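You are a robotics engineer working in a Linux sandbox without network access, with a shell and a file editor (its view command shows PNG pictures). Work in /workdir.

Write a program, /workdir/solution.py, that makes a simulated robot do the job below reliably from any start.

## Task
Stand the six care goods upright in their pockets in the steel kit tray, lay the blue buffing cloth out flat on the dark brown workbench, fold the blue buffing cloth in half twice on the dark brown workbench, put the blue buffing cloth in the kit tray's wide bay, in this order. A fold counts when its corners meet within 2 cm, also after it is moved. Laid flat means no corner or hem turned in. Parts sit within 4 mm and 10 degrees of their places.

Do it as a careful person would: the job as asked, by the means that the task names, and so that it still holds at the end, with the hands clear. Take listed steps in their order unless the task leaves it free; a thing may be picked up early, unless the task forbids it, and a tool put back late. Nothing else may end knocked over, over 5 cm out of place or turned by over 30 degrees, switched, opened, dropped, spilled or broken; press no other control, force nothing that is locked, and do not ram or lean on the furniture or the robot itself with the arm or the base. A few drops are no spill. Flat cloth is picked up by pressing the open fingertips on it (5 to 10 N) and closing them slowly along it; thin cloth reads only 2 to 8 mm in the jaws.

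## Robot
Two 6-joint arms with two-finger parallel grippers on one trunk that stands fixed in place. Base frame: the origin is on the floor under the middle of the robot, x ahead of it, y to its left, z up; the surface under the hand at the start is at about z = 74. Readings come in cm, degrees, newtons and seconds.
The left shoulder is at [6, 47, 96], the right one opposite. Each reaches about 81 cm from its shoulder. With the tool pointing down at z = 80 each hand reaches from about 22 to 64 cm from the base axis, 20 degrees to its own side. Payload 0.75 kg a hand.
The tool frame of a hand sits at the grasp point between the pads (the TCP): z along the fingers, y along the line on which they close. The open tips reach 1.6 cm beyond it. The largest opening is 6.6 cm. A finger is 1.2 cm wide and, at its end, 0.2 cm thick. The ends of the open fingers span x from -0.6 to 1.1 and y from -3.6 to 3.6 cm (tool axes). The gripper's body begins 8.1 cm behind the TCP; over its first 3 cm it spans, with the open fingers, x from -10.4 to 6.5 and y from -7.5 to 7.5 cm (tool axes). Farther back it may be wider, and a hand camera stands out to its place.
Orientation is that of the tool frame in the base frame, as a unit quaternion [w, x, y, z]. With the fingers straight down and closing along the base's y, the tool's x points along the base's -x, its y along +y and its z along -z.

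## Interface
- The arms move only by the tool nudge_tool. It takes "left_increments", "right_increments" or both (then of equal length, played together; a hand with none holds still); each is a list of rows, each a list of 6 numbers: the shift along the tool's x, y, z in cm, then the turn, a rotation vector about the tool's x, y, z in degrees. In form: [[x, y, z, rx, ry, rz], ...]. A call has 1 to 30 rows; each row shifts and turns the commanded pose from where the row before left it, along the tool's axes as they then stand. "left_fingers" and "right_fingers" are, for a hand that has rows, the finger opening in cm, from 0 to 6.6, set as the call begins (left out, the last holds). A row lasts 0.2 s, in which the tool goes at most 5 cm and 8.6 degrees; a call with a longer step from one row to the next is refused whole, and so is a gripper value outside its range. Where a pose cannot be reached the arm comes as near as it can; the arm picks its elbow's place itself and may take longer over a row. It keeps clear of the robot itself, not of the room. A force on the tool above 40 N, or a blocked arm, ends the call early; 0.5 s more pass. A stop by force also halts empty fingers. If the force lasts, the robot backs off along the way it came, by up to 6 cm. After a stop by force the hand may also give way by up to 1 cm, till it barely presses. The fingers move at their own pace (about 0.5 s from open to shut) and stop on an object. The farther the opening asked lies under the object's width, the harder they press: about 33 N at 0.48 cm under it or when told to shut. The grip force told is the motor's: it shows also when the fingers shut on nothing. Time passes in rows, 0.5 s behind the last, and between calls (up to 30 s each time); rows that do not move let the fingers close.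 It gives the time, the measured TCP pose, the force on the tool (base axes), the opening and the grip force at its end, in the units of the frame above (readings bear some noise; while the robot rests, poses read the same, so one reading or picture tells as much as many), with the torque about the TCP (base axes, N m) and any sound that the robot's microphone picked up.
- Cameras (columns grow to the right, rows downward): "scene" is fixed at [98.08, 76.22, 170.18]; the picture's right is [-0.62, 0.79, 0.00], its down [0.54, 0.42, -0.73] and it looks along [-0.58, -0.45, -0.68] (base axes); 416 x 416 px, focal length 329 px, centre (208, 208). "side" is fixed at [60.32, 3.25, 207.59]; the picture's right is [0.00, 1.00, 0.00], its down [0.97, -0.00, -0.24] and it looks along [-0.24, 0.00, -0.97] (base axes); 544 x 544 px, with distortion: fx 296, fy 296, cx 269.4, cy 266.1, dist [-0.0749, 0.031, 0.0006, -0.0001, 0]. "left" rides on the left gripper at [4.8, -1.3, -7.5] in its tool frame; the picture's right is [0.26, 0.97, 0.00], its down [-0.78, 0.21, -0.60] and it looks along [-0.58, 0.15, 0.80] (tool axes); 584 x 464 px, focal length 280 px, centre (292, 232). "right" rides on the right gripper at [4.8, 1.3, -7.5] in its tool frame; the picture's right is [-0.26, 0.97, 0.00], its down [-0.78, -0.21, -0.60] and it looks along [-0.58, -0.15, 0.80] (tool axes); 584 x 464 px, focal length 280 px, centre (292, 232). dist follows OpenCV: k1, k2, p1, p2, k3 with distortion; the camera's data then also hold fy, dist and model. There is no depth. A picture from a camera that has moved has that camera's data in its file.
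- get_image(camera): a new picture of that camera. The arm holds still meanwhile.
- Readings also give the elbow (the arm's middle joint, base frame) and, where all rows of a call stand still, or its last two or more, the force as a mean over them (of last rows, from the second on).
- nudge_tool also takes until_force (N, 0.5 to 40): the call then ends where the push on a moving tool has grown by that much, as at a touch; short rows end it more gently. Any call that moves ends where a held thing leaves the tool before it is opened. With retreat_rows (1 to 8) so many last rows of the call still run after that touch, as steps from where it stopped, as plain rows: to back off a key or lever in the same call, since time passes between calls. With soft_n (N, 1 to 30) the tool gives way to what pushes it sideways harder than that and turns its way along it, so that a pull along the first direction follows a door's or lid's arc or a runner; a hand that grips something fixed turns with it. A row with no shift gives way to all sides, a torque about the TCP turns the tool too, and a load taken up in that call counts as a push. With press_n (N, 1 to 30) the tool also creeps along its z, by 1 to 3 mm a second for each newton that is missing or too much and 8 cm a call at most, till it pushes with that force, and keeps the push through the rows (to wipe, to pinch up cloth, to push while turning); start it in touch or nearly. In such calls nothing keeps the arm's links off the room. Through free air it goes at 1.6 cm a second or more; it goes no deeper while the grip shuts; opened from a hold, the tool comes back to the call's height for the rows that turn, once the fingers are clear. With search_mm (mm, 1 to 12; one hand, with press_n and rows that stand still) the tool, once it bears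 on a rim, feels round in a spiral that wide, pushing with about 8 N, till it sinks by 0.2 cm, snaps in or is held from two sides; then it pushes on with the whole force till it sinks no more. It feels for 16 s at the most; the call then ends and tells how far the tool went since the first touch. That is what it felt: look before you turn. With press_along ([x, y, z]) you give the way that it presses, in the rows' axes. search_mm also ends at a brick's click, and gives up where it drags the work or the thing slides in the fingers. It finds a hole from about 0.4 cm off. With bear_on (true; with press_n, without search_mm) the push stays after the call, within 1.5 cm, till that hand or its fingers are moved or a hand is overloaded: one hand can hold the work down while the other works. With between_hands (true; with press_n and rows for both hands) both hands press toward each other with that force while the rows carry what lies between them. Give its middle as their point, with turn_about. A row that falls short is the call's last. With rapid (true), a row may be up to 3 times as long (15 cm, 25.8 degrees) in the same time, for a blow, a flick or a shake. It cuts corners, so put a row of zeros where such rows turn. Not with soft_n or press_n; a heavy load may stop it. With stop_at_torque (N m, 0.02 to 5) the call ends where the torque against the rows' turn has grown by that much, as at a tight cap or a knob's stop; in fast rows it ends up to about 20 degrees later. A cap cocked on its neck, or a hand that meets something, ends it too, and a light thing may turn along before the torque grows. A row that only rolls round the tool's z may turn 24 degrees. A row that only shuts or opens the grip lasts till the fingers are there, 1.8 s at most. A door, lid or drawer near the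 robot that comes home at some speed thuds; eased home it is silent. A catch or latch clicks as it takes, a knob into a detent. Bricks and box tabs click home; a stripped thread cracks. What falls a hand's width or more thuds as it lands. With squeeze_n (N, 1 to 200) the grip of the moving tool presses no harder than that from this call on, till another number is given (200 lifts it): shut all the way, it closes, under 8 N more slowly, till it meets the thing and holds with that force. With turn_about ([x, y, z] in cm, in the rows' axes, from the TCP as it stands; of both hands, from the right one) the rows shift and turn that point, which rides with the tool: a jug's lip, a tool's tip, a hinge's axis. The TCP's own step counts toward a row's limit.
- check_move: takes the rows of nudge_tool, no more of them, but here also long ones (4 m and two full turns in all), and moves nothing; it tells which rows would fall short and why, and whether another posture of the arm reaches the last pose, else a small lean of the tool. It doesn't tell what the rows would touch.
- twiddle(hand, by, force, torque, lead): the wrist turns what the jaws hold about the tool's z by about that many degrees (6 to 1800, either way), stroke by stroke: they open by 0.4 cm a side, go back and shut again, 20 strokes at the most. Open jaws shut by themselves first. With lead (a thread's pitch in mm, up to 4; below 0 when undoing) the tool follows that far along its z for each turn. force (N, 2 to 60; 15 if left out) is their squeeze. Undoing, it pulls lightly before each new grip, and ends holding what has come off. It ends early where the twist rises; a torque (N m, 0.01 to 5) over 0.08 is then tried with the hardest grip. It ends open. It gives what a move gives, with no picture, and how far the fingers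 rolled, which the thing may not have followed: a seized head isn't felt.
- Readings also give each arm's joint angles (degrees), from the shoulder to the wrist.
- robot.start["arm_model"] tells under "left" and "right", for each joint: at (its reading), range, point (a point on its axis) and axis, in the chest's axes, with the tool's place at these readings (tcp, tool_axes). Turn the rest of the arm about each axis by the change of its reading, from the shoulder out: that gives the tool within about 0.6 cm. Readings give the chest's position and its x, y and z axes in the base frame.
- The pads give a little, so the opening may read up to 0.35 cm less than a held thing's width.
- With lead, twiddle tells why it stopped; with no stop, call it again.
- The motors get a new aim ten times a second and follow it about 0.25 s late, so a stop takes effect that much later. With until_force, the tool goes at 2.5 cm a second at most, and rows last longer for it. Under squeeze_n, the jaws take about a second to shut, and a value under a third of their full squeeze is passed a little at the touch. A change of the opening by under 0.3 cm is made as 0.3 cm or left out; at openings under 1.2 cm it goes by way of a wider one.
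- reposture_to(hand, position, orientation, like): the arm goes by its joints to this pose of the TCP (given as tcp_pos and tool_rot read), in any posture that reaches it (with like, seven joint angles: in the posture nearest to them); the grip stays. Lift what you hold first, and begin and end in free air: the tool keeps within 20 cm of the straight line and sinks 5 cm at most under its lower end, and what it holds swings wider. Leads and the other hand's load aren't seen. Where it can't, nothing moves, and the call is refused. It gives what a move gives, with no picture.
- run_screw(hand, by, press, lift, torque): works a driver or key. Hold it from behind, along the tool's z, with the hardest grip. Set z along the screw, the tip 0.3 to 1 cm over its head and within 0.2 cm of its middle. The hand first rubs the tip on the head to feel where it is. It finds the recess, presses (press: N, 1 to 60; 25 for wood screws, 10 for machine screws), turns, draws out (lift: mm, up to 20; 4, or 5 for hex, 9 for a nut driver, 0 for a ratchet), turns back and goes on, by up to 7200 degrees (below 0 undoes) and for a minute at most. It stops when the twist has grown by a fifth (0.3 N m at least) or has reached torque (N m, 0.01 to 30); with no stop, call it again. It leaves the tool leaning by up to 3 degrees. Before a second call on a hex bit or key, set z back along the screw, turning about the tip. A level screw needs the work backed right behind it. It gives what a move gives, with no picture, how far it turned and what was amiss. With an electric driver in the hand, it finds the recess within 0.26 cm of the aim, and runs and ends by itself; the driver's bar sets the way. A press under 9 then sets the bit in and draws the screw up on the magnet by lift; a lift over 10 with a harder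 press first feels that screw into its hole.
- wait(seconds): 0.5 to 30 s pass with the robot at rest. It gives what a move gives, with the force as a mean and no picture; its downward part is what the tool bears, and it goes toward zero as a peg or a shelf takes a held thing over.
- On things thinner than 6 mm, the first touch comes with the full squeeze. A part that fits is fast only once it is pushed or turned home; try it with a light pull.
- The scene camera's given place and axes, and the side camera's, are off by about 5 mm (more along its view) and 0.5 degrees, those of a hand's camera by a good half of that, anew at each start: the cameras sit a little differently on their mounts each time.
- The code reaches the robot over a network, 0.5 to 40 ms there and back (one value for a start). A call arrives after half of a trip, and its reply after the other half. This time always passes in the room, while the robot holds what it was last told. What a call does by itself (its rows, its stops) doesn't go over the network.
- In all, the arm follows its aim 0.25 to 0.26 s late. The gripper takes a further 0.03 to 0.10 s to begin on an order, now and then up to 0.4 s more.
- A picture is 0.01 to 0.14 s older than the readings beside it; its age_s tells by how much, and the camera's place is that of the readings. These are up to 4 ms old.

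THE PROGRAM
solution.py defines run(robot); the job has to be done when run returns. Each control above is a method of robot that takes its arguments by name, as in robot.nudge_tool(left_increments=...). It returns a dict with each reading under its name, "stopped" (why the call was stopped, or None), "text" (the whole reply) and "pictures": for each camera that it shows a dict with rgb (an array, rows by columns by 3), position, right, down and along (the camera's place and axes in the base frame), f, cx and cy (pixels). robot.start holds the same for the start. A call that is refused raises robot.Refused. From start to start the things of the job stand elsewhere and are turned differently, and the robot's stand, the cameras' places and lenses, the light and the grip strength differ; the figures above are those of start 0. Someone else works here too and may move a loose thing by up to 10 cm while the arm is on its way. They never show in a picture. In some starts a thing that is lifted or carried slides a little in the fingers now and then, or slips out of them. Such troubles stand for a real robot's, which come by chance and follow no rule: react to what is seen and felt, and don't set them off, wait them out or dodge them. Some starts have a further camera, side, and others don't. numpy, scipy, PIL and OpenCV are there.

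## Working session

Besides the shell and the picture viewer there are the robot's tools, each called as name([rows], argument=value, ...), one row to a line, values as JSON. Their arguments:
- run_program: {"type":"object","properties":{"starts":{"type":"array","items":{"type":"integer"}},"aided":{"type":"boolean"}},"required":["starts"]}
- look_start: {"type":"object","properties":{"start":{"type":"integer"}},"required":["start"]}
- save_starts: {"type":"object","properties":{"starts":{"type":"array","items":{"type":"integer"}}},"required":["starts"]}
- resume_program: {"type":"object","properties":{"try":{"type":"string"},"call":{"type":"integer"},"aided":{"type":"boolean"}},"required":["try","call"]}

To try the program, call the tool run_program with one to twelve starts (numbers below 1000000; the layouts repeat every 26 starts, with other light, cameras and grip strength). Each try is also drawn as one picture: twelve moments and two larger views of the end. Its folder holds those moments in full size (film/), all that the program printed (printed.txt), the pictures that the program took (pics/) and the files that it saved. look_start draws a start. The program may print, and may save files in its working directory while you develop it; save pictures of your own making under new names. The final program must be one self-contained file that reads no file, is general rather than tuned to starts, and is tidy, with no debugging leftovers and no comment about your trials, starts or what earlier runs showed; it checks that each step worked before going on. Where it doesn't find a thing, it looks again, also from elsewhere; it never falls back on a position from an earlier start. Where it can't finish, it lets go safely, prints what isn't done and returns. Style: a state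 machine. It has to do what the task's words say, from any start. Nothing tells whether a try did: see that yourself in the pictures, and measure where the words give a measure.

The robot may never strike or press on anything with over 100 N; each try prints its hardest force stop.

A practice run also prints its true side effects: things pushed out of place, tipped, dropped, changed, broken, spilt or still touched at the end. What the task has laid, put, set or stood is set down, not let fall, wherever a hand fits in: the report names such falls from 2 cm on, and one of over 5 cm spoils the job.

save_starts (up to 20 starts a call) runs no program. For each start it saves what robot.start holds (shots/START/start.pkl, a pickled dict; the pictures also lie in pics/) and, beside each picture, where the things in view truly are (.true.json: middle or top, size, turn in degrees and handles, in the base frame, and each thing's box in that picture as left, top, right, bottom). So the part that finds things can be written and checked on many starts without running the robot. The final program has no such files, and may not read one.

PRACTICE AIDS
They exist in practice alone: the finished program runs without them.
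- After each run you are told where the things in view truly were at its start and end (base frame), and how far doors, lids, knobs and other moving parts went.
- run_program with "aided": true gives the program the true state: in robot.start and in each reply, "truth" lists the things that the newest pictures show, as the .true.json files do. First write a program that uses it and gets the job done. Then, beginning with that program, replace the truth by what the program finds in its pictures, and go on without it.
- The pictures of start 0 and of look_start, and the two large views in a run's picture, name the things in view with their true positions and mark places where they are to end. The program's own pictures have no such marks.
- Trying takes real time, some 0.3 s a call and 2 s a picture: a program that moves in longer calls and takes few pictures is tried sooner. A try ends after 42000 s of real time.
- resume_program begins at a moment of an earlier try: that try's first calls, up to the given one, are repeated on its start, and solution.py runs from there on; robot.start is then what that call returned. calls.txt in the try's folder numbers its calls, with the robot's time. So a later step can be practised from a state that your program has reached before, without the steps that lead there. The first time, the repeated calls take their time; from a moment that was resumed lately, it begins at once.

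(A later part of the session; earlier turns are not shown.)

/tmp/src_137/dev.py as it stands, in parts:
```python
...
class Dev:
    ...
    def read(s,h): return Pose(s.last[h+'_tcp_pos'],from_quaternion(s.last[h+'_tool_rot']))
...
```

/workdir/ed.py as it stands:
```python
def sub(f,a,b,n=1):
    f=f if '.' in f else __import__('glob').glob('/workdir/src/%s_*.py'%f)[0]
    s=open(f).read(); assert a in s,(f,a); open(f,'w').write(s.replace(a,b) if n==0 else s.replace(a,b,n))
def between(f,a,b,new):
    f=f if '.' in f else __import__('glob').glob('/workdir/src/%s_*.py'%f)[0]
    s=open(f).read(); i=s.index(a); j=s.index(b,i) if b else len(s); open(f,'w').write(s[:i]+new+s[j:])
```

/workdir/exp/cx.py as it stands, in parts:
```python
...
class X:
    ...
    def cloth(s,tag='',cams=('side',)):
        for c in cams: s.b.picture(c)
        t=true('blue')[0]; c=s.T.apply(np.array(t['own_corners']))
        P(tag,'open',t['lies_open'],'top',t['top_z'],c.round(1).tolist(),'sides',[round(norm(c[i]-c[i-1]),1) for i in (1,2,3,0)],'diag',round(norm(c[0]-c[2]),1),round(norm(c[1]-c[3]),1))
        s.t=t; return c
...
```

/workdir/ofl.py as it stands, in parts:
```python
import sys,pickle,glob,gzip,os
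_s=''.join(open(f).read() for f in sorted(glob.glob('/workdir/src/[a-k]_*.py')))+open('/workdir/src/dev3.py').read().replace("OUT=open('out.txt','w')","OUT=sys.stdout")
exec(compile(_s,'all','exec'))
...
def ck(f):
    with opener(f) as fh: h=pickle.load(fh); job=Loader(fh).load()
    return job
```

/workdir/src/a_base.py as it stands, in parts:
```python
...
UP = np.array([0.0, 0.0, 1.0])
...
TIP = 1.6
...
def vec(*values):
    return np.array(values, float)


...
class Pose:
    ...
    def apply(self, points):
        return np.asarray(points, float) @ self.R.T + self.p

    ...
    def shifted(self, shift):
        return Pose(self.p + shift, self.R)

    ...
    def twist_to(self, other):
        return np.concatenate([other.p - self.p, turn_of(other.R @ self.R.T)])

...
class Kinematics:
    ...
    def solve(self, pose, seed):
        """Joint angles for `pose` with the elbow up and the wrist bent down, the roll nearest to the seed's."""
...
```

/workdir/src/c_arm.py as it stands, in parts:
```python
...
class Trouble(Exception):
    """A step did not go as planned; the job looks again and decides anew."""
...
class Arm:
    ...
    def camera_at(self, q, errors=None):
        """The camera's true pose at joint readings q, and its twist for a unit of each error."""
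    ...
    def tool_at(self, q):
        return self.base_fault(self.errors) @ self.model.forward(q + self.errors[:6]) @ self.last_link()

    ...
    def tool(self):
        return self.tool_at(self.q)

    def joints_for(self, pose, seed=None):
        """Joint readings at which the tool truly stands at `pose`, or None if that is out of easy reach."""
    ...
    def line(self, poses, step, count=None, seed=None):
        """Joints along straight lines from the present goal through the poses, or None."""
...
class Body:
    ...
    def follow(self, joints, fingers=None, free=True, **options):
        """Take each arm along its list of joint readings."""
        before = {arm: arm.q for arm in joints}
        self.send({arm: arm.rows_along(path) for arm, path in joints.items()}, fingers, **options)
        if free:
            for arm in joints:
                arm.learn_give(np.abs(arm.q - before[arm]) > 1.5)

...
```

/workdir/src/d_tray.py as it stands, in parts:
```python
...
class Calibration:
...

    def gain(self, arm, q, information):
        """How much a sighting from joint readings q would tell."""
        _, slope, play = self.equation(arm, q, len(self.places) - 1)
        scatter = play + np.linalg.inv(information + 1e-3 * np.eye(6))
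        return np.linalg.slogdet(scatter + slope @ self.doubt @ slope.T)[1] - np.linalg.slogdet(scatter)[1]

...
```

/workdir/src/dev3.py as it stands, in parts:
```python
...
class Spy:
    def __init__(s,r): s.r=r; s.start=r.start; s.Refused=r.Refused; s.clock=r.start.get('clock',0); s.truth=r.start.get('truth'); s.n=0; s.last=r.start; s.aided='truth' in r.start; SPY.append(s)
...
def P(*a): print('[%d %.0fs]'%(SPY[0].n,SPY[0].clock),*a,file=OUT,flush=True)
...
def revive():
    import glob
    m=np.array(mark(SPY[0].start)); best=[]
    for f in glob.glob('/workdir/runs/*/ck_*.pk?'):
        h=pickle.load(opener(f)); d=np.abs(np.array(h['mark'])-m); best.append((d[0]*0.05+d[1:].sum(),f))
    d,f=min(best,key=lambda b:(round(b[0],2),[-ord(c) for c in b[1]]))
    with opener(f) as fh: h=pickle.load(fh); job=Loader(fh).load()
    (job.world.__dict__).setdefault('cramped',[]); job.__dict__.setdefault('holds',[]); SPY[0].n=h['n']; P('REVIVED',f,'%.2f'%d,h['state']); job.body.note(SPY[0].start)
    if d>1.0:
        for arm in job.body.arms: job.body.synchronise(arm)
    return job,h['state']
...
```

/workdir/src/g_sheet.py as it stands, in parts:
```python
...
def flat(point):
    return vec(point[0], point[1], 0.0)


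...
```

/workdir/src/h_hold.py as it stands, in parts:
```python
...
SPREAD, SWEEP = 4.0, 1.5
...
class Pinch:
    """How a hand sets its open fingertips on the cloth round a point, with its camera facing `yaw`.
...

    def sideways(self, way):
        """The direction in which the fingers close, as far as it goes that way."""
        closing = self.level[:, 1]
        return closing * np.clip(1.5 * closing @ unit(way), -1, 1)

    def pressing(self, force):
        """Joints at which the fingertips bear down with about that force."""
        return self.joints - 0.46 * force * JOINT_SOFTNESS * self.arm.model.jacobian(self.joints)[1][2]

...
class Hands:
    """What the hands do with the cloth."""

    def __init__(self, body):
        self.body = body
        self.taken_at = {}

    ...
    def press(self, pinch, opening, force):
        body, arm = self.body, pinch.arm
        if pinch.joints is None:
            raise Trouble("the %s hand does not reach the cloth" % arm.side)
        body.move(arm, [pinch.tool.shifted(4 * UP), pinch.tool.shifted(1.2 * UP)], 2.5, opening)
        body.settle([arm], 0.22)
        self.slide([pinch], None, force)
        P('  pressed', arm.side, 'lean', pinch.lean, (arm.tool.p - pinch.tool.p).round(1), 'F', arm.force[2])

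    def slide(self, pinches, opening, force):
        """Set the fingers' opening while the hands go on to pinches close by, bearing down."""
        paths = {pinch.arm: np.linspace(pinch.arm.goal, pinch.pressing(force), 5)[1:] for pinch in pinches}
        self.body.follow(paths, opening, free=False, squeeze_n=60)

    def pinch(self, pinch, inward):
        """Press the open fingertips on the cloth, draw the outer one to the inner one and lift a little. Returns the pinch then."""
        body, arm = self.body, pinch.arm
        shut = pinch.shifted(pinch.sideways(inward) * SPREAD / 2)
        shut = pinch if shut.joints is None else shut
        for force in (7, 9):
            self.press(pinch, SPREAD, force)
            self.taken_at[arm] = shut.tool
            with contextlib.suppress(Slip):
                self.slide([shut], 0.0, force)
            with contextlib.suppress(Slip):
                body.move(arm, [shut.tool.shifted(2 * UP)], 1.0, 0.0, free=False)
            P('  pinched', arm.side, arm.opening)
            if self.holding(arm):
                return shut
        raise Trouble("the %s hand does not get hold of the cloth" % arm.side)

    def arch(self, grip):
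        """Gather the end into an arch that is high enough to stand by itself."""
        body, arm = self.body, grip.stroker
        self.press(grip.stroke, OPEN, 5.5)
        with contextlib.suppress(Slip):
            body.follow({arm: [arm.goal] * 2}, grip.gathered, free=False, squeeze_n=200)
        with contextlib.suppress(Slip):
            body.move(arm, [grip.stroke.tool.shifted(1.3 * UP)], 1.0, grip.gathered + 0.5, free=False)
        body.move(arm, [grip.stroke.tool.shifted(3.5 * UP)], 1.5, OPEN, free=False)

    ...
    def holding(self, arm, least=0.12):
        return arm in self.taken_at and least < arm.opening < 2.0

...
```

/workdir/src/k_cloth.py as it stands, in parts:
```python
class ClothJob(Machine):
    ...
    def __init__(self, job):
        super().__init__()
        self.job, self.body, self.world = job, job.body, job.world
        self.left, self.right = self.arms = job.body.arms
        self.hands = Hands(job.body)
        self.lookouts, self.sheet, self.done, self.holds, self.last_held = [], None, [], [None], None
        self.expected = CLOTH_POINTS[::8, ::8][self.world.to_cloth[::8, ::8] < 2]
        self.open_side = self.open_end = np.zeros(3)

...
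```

View /workdir/v/a.jpg

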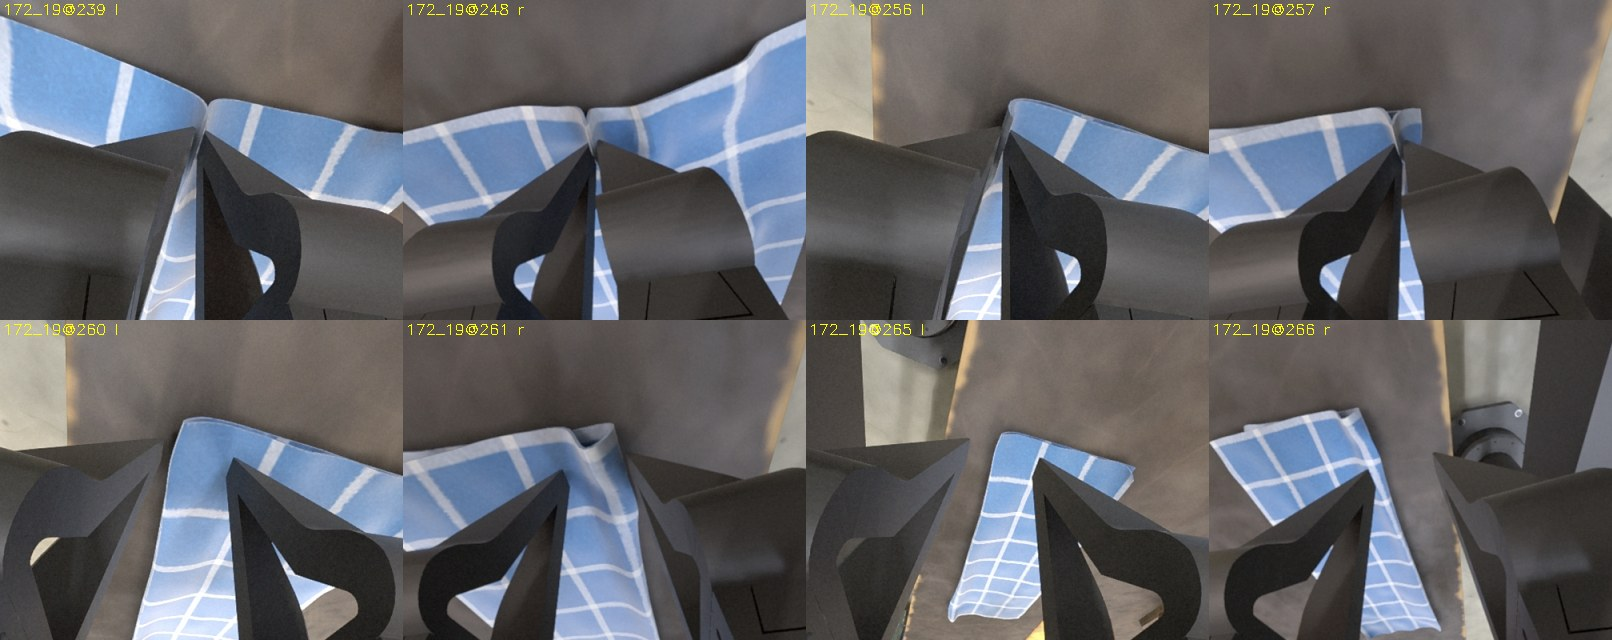

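```bash
cd /workdir && cat > /tmp/e.py <<'E'
from ed import *
between('h','    def pinch(self, pinch, inward):','    def arch(self, grip):','''    def pinch(self, pinch, inward):
        """Press the open fingertips on the cloth, draw the outer one to the inner one and lift a little. Returns the pinch then.

        The closing fingers push the soft arm aside. It lifts from where it then is, since springing back would pleat the cloth."""
        body, arm = self.body, pinch.arm
        for force in (7, 9):
            self.press(pinch, SPREAD, force)
            shut = pinch.nudged(pinch.sideways(inward) * SPREAD / 2)
            self.taken_at[arm] = shut.tool
            with contextlib.suppress(Slip):
                self.slide([shut], 0.0, force)
            P('  aside', flat(arm.tool.p - shut.tool.p)[:2], (arm.tool.p - shut.tool.p)[2].round(2))
            shut = shut.nudged(flat(arm.tool.p - shut.tool.p))
            with contextlib.suppress(Slip):
                body.follow({arm: [shut.pressing(4)] + (arm.line([shut.tool.shifted(2 * UP)], 1.0, seed=shut.joints) or [])}, 0.0, free=False)
            P('  pinched', arm.side, arm.opening, flat(arm.tool.p - shut.tool.p)[:2])
            if self.holding(arm):
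                return shut
        raise Trouble("the %s hand does not get hold of the cloth" % arm.side)

''')
sub('h','''    def sideways(self, way):''','''    def nudged(self, shift):
        """The shifted pinch if the hand reaches it, else this one."""
        pinch = self.shifted(shift)
        return self if pinch.joints is None else pinch

    def sideways(self, way):''')
sub('h','''    def __init__(self, body):
        self.body = body
        self.taken_at = {}''','''    def __init__(self, body, calibration):
        self.body, self.calibration = body, calibration
        self.taken_at = {}''')
sub('h','''(arm.tool.p - pinch.tool.p).round(1), 'F', arm.force[2])
''','''(arm.tool.p - pinch.tool.p).round(1), 'F', arm.force[2])
        self.calibration.touch(arm, arm.tool.p[2] - pinch.tool.p[2] - 0.1)
''')
sub('k','Hands(job.body)','Hands(job.body, job.calibration)')
sub('d','''    def gain(self, arm, q, information):''','''    def touch(self, arm, height):
        """Take in that the fingertips bear on the bench while they seem to be at that height above it."""
        camera = arm.camera_at(arm.q)[0]
        slope = np.append(UP, np.radians(np.cross(arm.tool.apply((0, 0, TIP)) - camera.p, UP)))
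        if -0.7 < height < 1.2:
            self.sightings.append((arm, arm.q, 0, camera.shifted(-height * UP), np.linalg.inv(np.outer(slope, slope) / 0.08 ** 2 + 1e-3 * np.eye(6))))
            self.solve()

    def gain(self, arm, q, information):''')
sub('src/dev3.py',"job.__dict__.setdefault('holds',[]);","job.__dict__.setdefault('holds',[]); hasattr(job,'hands') and job.hands.__dict__.setdefault('calibration',job.job.calibration);")
E
python3 /tmp/e.py; cat ofl.py; grep -n "def twist_to" -A4 src/a_base.py; grep -n "def level_frame" -A3 src/*.py; ls runs/170_start21 | head -30 | tr '\n' ' '; grep -E "plan|pressed" runs/170_start21/out.txt | sed 's/array//g' | cut -c1-150 | head -12
```

```text
import sys,pickle,glob,gzip,os
_s=''.join(open(f).read() for f in sorted(glob.glob('/workdir/src/[a-k]_*.py')))+open('/workdir/src/dev3.py').read().replace("OUT=open('out.txt','w')","OUT=sys.stdout")
exec(compile(_s,'all','exec'))
class _R:
    n=0; clock=0; aided=False; truth=None
SPY.append(_R())
def ck(f):
    with opener(f) as fh: h=pickle.load(fh); job=Loader(fh).load()
    return job
101:    def twist_to(self, other):
102-        return np.concatenate([other.p - self.p, turn_of(other.R @ self.R.T)])
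103-
104-    def toward(self, other, share):
105-        return self.moved(share * self.twist_to(other))
src/d_tray.py:14:def level_frame(x, y, yaw):
src/d_tray.py-15-    return Pose([x, y, 0.0], about_z(yaw))
src/d_tray.py-16-
src/d_tray.py-17-
calls.txt ck_123.pkz ck_160.pkz ck_194.pkz ck_226.pkz ck_264.pkz ck_294.pkz ck_331.pkz ck_363.pkz ck_382.pkz ck_41.pkz ck_417.pkz ck_454.pkz ck_490.pkz ck_528.pkz ck_561.pkz ck_594.pkz ck_624.pkz ck_64.pkz ck_646.pkz ck_87.pkz film film.png log.pkl out.txt pics printed.txt sheet_0064.jpg sheet_0087.jpg sheet_0123.jpg [70 151s]   pressed left lean 0.0 [ 0.1 -0.2  0.3] F 15.6
[87 190s]  plan [25.63 17.83] [ 37. -13.] [(([27.88, 15.58]), -2, 0.0), (([36.75, -9.5 ]), 20, 0.0)] lay [ 40. -13.] 0 -1 hang 26.0 cost 2.3
[93 197s]   pressed left lean 0.0 [ 0.1 -0.1  0.2] F 18.0
[100 208s]   pressed right lean 0.0 [0.  0.  0.5] F 10.9
[123 247s]  plan [45.2  4. ] [ 51.63 -29.77] [(([44.2,  2. ]), 258, 8.0), (([ 50.38, -26.27]), 11, 0.0)] lay [41.5  6.5] -6 1 hang 26.0 cost 4.0
[127 254s]   pressed right lean 0.0 [-0.2  0.   0.7] F 16.2
[134 266s]   pressed left lean 9.0 [-0.   0.1  0.3] F 10.3
[160 316s]  plan [38.99 28.59] [26.86 -8.06] [(([38.99, 25.09]), -18, 0.0), (([28.61, -4.81]), -18, 0.0)] lay [ 40. -13.] 0 -1 hang 26.0 cost 2.3
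[164 322s]   pressed left lean 0.0 [-0.1  0.1  0.1] F 12.7
[170 333s]   pressed right lean 0.0 [-0.1 -0.2  0.3] F 13.9
[199 383s]   pressed right lean 0.0 [0.1 0.1 0.6] F 22.1
[206 400s]   pressed left lean 0.0 [-0.   0.1  0.2] F 12.9
```

```bash
cd /workdir && cat > /tmp/t.py <<'E'
exec(open('/workdir/ofl.py').read())
job=ck('runs/170_start21/ck_194.pkz'); a=job.right; cal=job.job.calibration
data=[((36.75,-9.5),20,0.5),((50.4,-26.3),11,0.7),((28.6,-4.8),-18,0.3),((38.2,-30),93,0.6),((40.5,-10),78,0.5),((38,-41),6,0.8)]
ps=[Pinch(job.world,a,vec(*p,74),y) for p,y,_ in data]; qs=[a.joints_for(p.tool.shifted(d[2]*UP),p.joints) for p,d in zip(ps,data)]; t0=[a.tool_at(q) for q in qs]
for p,q in zip(ps,qs):
    a.q=q; t=time.time(); cal.touch(a,a.tool.p[2]-p.tool.p[2]-0.1)
    print(np.array([a.tool_at(q).p[2]-p.tool.p[2] for p,q in zip(ps,qs)]),'change',t0[3].twist_to(a.tool_at(qs[3])),'%.2f'%(time.time()-t))
print(a.errors)
E
python3 /tmp/t.py
```

```text
[0.36 0.62 0.15 0.54 0.37 0.78] change [ 0.07 -0.09 -0.06 -0.07 -0.09 -0.08] 0.01
[0.33 0.29 0.24 0.35 0.28 0.49] change [-0.35  0.13 -0.25  0.07  0.25  0.52] 0.01
[0.29 0.3  0.18 0.35 0.26 0.51] change [-0.28  0.09 -0.25  0.05  0.21  0.43] 0.01
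[0.28 0.24 0.18 0.24 0.24 0.37] change [-0.2   0.24 -0.36  0.06  0.3   0.59] 0.02
[0.25 0.22 0.16 0.24 0.22 0.37] change [-0.22  0.21 -0.36  0.04  0.28  0.58] 0.02
[0.26 0.16 0.18 0.15 0.22 0.24] change [-0.17  0.37 -0.45  0.12  0.42  0.73] 0.02
[ 1.39  1.1  -1.89 -5.54  1.35  0.76  0.35  0.1   0.11  0.12  0.15  0.01 -1.09 -0.    0.5  -0.08 -0.09]
```

```bash
cd /workdir && ls && cat opts.txt variants.txt && wc -l src/*.py
```

```text
allsim.sh
an.py
av.py
bak
bay.py
bv.py
ck
cl.sh
dry.py
ed.py
exp
fit1.pkl
fit1.py
fit2.pkl
fit2.py
fit3.py
fit4.py
lay.py
look.sh
mk.sh
mkstate.py
mont.py
mouth.py
multi.sh
mv.py
o.sh
off.py
ofl.py
opts.txt
pdiag.py
pics
plan_test.py
runs
sc.py
sc2.py
sh.py
shots
show.sh
sidecrop.py
sim.py
sm.sh
solution.py
src
ss.py
st.py
start0
sv.py
t.py
t1.py
t2.py
t3.py
tsheet.py
tv.py
two.py
v
variants.txt
wv.py
z.py
zm.py
goods=0,gate=1,once=0,spots=1,real=2100
x=0   183 src/a_base.py
   192 src/b_cam.py
   372 src/c_arm.py
   297 src/d_tray.py
    36 src/dev.py
    86 src/dev2.py
   142 src/dev3.py
   224 src/e_goods.py
   351 src/f_plan.py
   158 src/g_sheet.py
   408 src/h_hold.py
   321 src/i_lay.py
   384 src/j_job.py
   280 src/k_cloth.py
  3434 total
```

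```bash
cd /workdir && cat src/k_cloth.py
```

```text
class ClothJob(Machine):
    """Lays the cloth out flat, folds it twice and puts it in the tray's bay, looking at it after each step."""

    def __init__(self, job):
        super().__init__()
        self.job, self.body, self.world = job, job.body, job.world
        self.left, self.right = self.arms = job.body.arms
        self.hands = Hands(job.body, job.calibration)
        self.lookouts, self.sheet, self.done, self.holds, self.last_held = [], None, [], [None], None
        self.expected = CLOTH_POINTS[::8, ::8][self.world.to_cloth[::8, ::8] < 2]
        self.open_side = self.open_end = np.zeros(3)

    # looking

    def find_lookouts(self):
        """Joints at which either hand looks down on the bench from high above, each with the view that it would have."""
        self.body.set_fingers(self.arms, OPEN, squeeze_n=200)
        for arm in self.arms:
            blank = self.body.look(arm)
            for x, y, yaw, lean in itertools.product(range(26, 60, 8), range(-25, 66, 10), (0, -90), (0, 18)):
                q = arm.joints_for(Pose((x, y * arm.sign, 106), pointing_down(yaw * arm.sign, lean)), np.zeros(6))
                if q is not None:
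                    view = copy.copy(blank)
                    view.pose = arm.camera_at(q)[0]
                    self.lookouts.append((arm, q, view))

    def survey(self, wanted):
        """Look from above until the wanted points and the cloth's whole outline are charted. Returns the views."""
        sheet, views = Sheet(self.world), []
        for _ in range(12):
            groups = [wanted] if sheet.outline is None else [wanted, sheet.outline[::8], sheet.unseen()[::4]]
            points = np.vstack(groups)
            lacking = lambda shown: over(1, shown / 0.013)
            before = lacking(on_chart(sheet.sharpness, points))
            gains = [over(before, lacking(sharpness(view, points))).sum() * (1 - norm(arm.tool.p - view.pose.p) / 200)
                     for arm, _, view in self.lookouts]
            if max(gains) < (0.5 if len(sheet.unseen()) else 2 + 0.02 * len(wanted)):
                break
            arm, q, _ = self.lookouts[int(np.argmax(gains))]
            self.body.park(self.body.other(arm))
            self.body.rise(arm)
            self.body.travel(arm, q, fingers=OPEN)
            views.append(self.body.look(arm))
            sheet.add(views[-1])
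        self.sheet = sheet
        return views

    def chart_bench(self):
        """Find the cloth, and where the bench has room for it."""
        if not self.lookouts:
            self.find_lookouts()
        self.job.locate_tray()
        wanted = box_points(np.arange(20, 74, 2.5), np.arange(-58, max(self.world.tray.p[1], 20) + 15 * self.attempts["search"], 2.5), (BENCH,))
        views = self.survey(wanted)
        if self.sheet.outline is None:
            if not self.attempt("search", 3):
                return None
            return self.chart_bench
        self.world.chart_rim(views)
        self.world.chart_room(views, self.sheet.mask > 0)
        return self.decide

    def inspect(self):
        self.survey(self.expected)
        return self.chart_bench if self.sheet.outline is None else self.decide

    def lies_as(self, size, off, dent):
        """Whether the cloth fills a rectangle of about that size."""
        strays = self.sheet.strays(size)
        P('  shape', self.sheet.rectangle()[1], np.round(strays, 2))
        return strays[0] < off and strays[1] < dent

    def decide(self):
        """Go on from the last step whose result the bench shows."""
        self.expected = CLOTH_POINTS[::8, ::8][self.sheet.depth[::8, ::8] > -1]
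        CLOTH('decide')
        SHOW(self)
        if self.lies_as(vec(WIDTH, LENGTH), 1.25, 1.2):
            self.done = ["flat"]
            return self.fold_once
        if self.done[-1:] == ["first fold"] and self.lies_as(vec(WIDTH / 2, LENGTH), 1.5, 1.5):
            return self.fold_again
        if self.done[-1:] == ["second fold"] and self.lies_as(vec(WIDTH / 2, LENGTH / 2), 1.8, 2.0):
            return self.stow
        folded_twice, self.done = len(self.done) > 2, []
        return self.pull if folded_twice else self.spread

    def expect(self, lay, depth, length):
        self.expected = lay.frame.apply(box_points(*[np.arange(-size / 2, size / 2, 2.0) for size in (depth, length)], (0,)))

    def make_room(self, state):
        """The hands cannot go on where the cloth lies: begin again with `state`, and shun that place."""
        P('TROUBLE cramped', self.sheet.rectangle()[0].p)
        self.world.cramped.append(self.sheet.rectangle()[0].p)
        self.done = []
        return state

    # laying it flat

    def take(self, carry, marks, radius, on_line=False):
        """Pinch the cloth with each hand in turn, after a close look at it round a mark. Returns the carry as it is held."""
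        pinches = {}
        order = sorted(zip(carry.pinches, marks), key=lambda pair: norm(pair[0].arm.tool.p - pair[0].point))
        self.body.park(self.body.other(order[0][0].arm))
        for pinch, mark in order:
            shift = self.hands.sight(self.sheet, pinch, mark, radius, on_line)
            pinches[pinch.arm] = self.hands.pinch(pinch.shifted(shift), (carry.middle if carry.behind is None else carry.behind) - pinch.point)
        return Carry([pinches[arm] for arm in carry.arms], carry.behind)

    def spread(self):
        """Take the cloth by a long hem if one shows, else by its far ends; stretch it and lay it down trailing.

        The same hold would leave the same flaws, so it changes from round to round."""
        if not self.attempt("spread", 24):
            return None
        world, sheet, hands = self.world, self.sheet, self.hands
        share, last = sheet.area / (LENGTH * WIDTH), self.holds[-1]
        doubtful = 9 if share > 0.62 else {"ends": 6.5, "hem": 3}.get(last, 5) if share > 0.36 else 0
        hems = [entry for entry in long_hems(sheet, self.last_held if last == "hem" else None) if entry[0] < doubtful][:3]
        P('SPREAD area %.2f' % share, [(round(d, 1), a[:2].round(), b[:2].round()) for d, a, b in hems[:3]])
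        drawn_out = last == "corner" or last != "ends" and norm(np.subtract(*far_ends(sheet))) > 42
        if self.holds[-5:] == ["hem"] * 5 or not hems and not drawn_out:
            return self.pull
        self.open_side = np.zeros(3)
        plan = next(filter(None, (plan_spreading(world, self.arms, sheet, ends, True) for _, *ends in hems)), None)
        hold = "hem" if plan else "ends"
        if hems and plan is None:
            self.make_room(None)
        plan = plan or plan_spreading(world, self.arms, sheet, far_ends(sheet), False)
        if plan is None:
            return self.make_room(self.pull)
        P(' plan', plan.ends[0][:2], plan.ends[1][:2], [(p.point[:2], round(p.yaw), p.lean) for p in plan.carry.pinches], 'lay', plan.lay.frame.p[:2], round(heading(plan.lay.frame.R[:, 0])), plan.lay.way, 'hang', plan.lay.hang, 'cost %.1f' % plan.lay.cost)
        carry = self.take(plan.carry, plan.ends, 6.0)
        self.expect(plan.lay, plan.lay.hang + 2, plan.most + 3)
        hands.carry(carry, plan.lay.lifting(carry, plan.least))
        span = hands.stretch(carry, 1.2 if plan.most - plan.least < 10 else 2.2, plan.most)
        hands.carry(carry, [carry.station + vec(0, 0, 0, 0, span - carry.station[4])])
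        self.body.wait(1.0)
        self.holds.append(hold)
        self.last_held = plan.lay.frame.apply((plan.lay.end, 0, 0))
        hands.carry(carry, plan.lay.lowering(carry, span)[:-1], 2.0)
        hands.iron(plan.lay.ironing(carry, span))
        hands.let_go(carry, 4.5)
        return self.inspect

    def pull(self):
        """Take the cloth by a corner and draw it out long on the open bench."""
        if not self.attempt("pull", 10):
            return None
        sheet, hands = self.sheet, self.hands
        middle = sheet.outline.mean(0)
        places = sorted(sheet.true_corners(), key=lambda place: (middle - place) @ (self.open_side + self.open_end))
        self.open_side = self.open_end = np.zeros(3)
        plan = plan_pulling(self.world, self.arms, sheet, places + far_ends(sheet) + [middle])
        if plan is None:
            raise Trouble("neither hand reaches the cloth")
        P('PULL', plan.ends, plan.carry.arms[0].side, plan.lay.frame.p[:2], round(heading(plan.lay.frame.R[:, 0])), plan.lay.way, 'spin %.0f cost %.1f' % (plan.lay.station(plan.carry, 0, 0, 0)[3], plan.lay.cost))
        carry = self.take(plan.carry, plan.ends, 6.0)
        self.expect(plan.lay, 48, 24)
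        hands.carry(carry, high_lifting(carry, plan.lay))
        self.holds.append("corner")
        hands.carry(carry, plan.lay.lowering(carry, 0)[:-1], 2.0)
        hands.iron(plan.lay.ironing(carry, 0))
        hands.let_go(carry, 4.5)
        return self.inspect

    # folding it and putting it away

    def fold_once(self):
        """Lift the cloth by the middles of its short hems, so that its halves hang together, and lay it down as a strip."""
        if not self.attempt("first fold", 8):
            return None
        plan = plan_first_fold(self.world, self.arms, self.sheet)
        if plan is None:
            return self.make_room(self.spread)
        middles, carry, lay = plan
        P('FOLD1', [(p.point[:2], round(p.yaw), p.lean) for p in carry.pinches], 'lay', lay.frame.p[:2], round(heading(lay.frame.R[:, 0])), lay.way, 'cost %.1f' % lay.cost)
        carry = self.take(carry, middles, 17.0, True)
        span = carry.station[4]
        self.expect(lay, WIDTH / 2 + 3, LENGTH + 3)
        self.hands.carry(carry, lay.lifting(carry, span))
        self.body.wait(1.0)
        self.hands.carry(carry, lay.lowering(carry, span), 2.0)
        self.hands.let_go(carry, 3.0)
        self.done.append("first fold")
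        self.open_side = -lay.way * lay.frame.R[:, 0]
        return self.inspect

    def fold_again(self):
        """Take the strip's right end by its faces and turn it over onto the left end."""
        if not self.attempt("second fold", 12):
            return None
        body, sheet, arm = self.body, self.sheet, self.right
        frame = sheet.rectangle()[0]
        far = np.sign(frame.R[:, 0] @ self.open_side)
        side, corners = far * frame.R[:, 0], [sheet.corner(far, left)[0] for left in (-1, 1)]
        grip = plan_second_fold(self.world, arm, corners, side)
        if grip is None:
            return self.make_room(self.spread)
        P('FOLD2', corners[0][:2], corners[1][:2], grip.facing, grip.askew, grip.stroke.lean)
        corners[1] = corners[1] + self.hands.glance(sheet, arm, corners[1])
        grip = self.hands.get_under(sheet, grip)
        self.hands.shut_on(grip, 0.12)
        self.hands.lay_down(arm, *folding_over(grip, corners[1]))
        CLOTH('free', grip)
        self.done.append("second fold")
        self.open_end = grip.inward
        self.expected = self.expected[(self.expected - frame.p) @ grip.inward > -2]
        return self.inspect

    def open_corner(self):
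        """The folded cloth's open corner, the direction from its open end inward, and that toward its open side."""
        frame = self.sheet.rectangle()[0]
        far, left = np.sign(frame.R[:, 0] @ self.open_side), np.sign(frame.R[:, 1] @ self.open_end)
        return self.sheet.corner(far, left)[0], -left * frame.R[:, 1], far * frame.R[:, 0]

    def stow(self):
        """Take the folded cloth by its faces near its open corner and lay it in the bay."""
        if not self.attempt("stow", 12):
            return None
        body, hands, arm = self.body, self.hands, self.left
        self.job.locate_tray()
        found = plan_stowing_cloth(self.world, self.arms, *self.open_corner(), (5.9, 5.5, 5.1)[self.attempts["stow"] % 3])
        if found is None:
            return self.drag
        grip, plan = found
        P('STOW', grip.corner[:2], grip.facing, grip.askew, grip.stroker.side, grip.stroke.lean, 'chi', np.cross(grip.side, grip.inward)[2])
        grip = hands.get_under(self.sheet, grip)
        hands.shut_on(grip, 0.335)
        body.move(arm, plan.carrying, 2.5, free=False)
        body.wait(1.0)
        P('  opening', arm.opening)
        CLOTH('hang')
        hands.lay_down(arm, plan.laying, plan.leaving)
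        CLOTH('down')
        self.done.append("bay")
        if plan.smoothing.joints is not None:
            with contextlib.suppress(Trouble):
                hands.smooth(plan.smoothing)
        return self.check_bay

    def drag(self):
        """Slide the folded cloth over the bench to where the hands have room to take it."""
        pinches = plan_dragging(self.world, self.arms, *self.open_corner())
        if pinches is None:
            return self.make_room(self.pull)
        first, last = pinches[0], pinches[-1]
        P('DRAG', first.arm.side, first.point[:2], last.point[:2], round(last.yaw - first.yaw))
        self.body.park(self.body.other(first.arm))
        self.hands.set_down_on(first, OPEN)
        self.body.follow({first.arm: [pinch.pressing(4) for pinch in pinches]}, free=False)
        self.body.move(first.arm, [last.tool.shifted(2 * UP), last.tool.shifted(8 * UP)], 1.5, free=False)
        spin = about_z(last.yaw - first.yaw)
        self.open_side, self.open_end = spin @ self.open_side, spin @ self.open_end
        self.expected = last.point + (self.expected - first.point) @ spin.T
        return self.inspect

    def check_bay(self):
        self.job.locate_tray()
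        CLOTH('FINAL')
        EXTRA(self, self.world.tray.apply((BAY, 0, FLOOR)))
        return None

    def recover(self, state, trouble):
        P('TROUBLE', state.__name__, trouble)
        return self.back_off if self.attempt("trouble", 20) else None

    def back_off(self):
        self.hands.put_back()
        return self.inspect


def run(robot):
    job = Job(robot)
    job.run(job.wake)
    cloth = ClothJob(job)
    cloth.run(cloth.chart_bench)
    job.finish()
```

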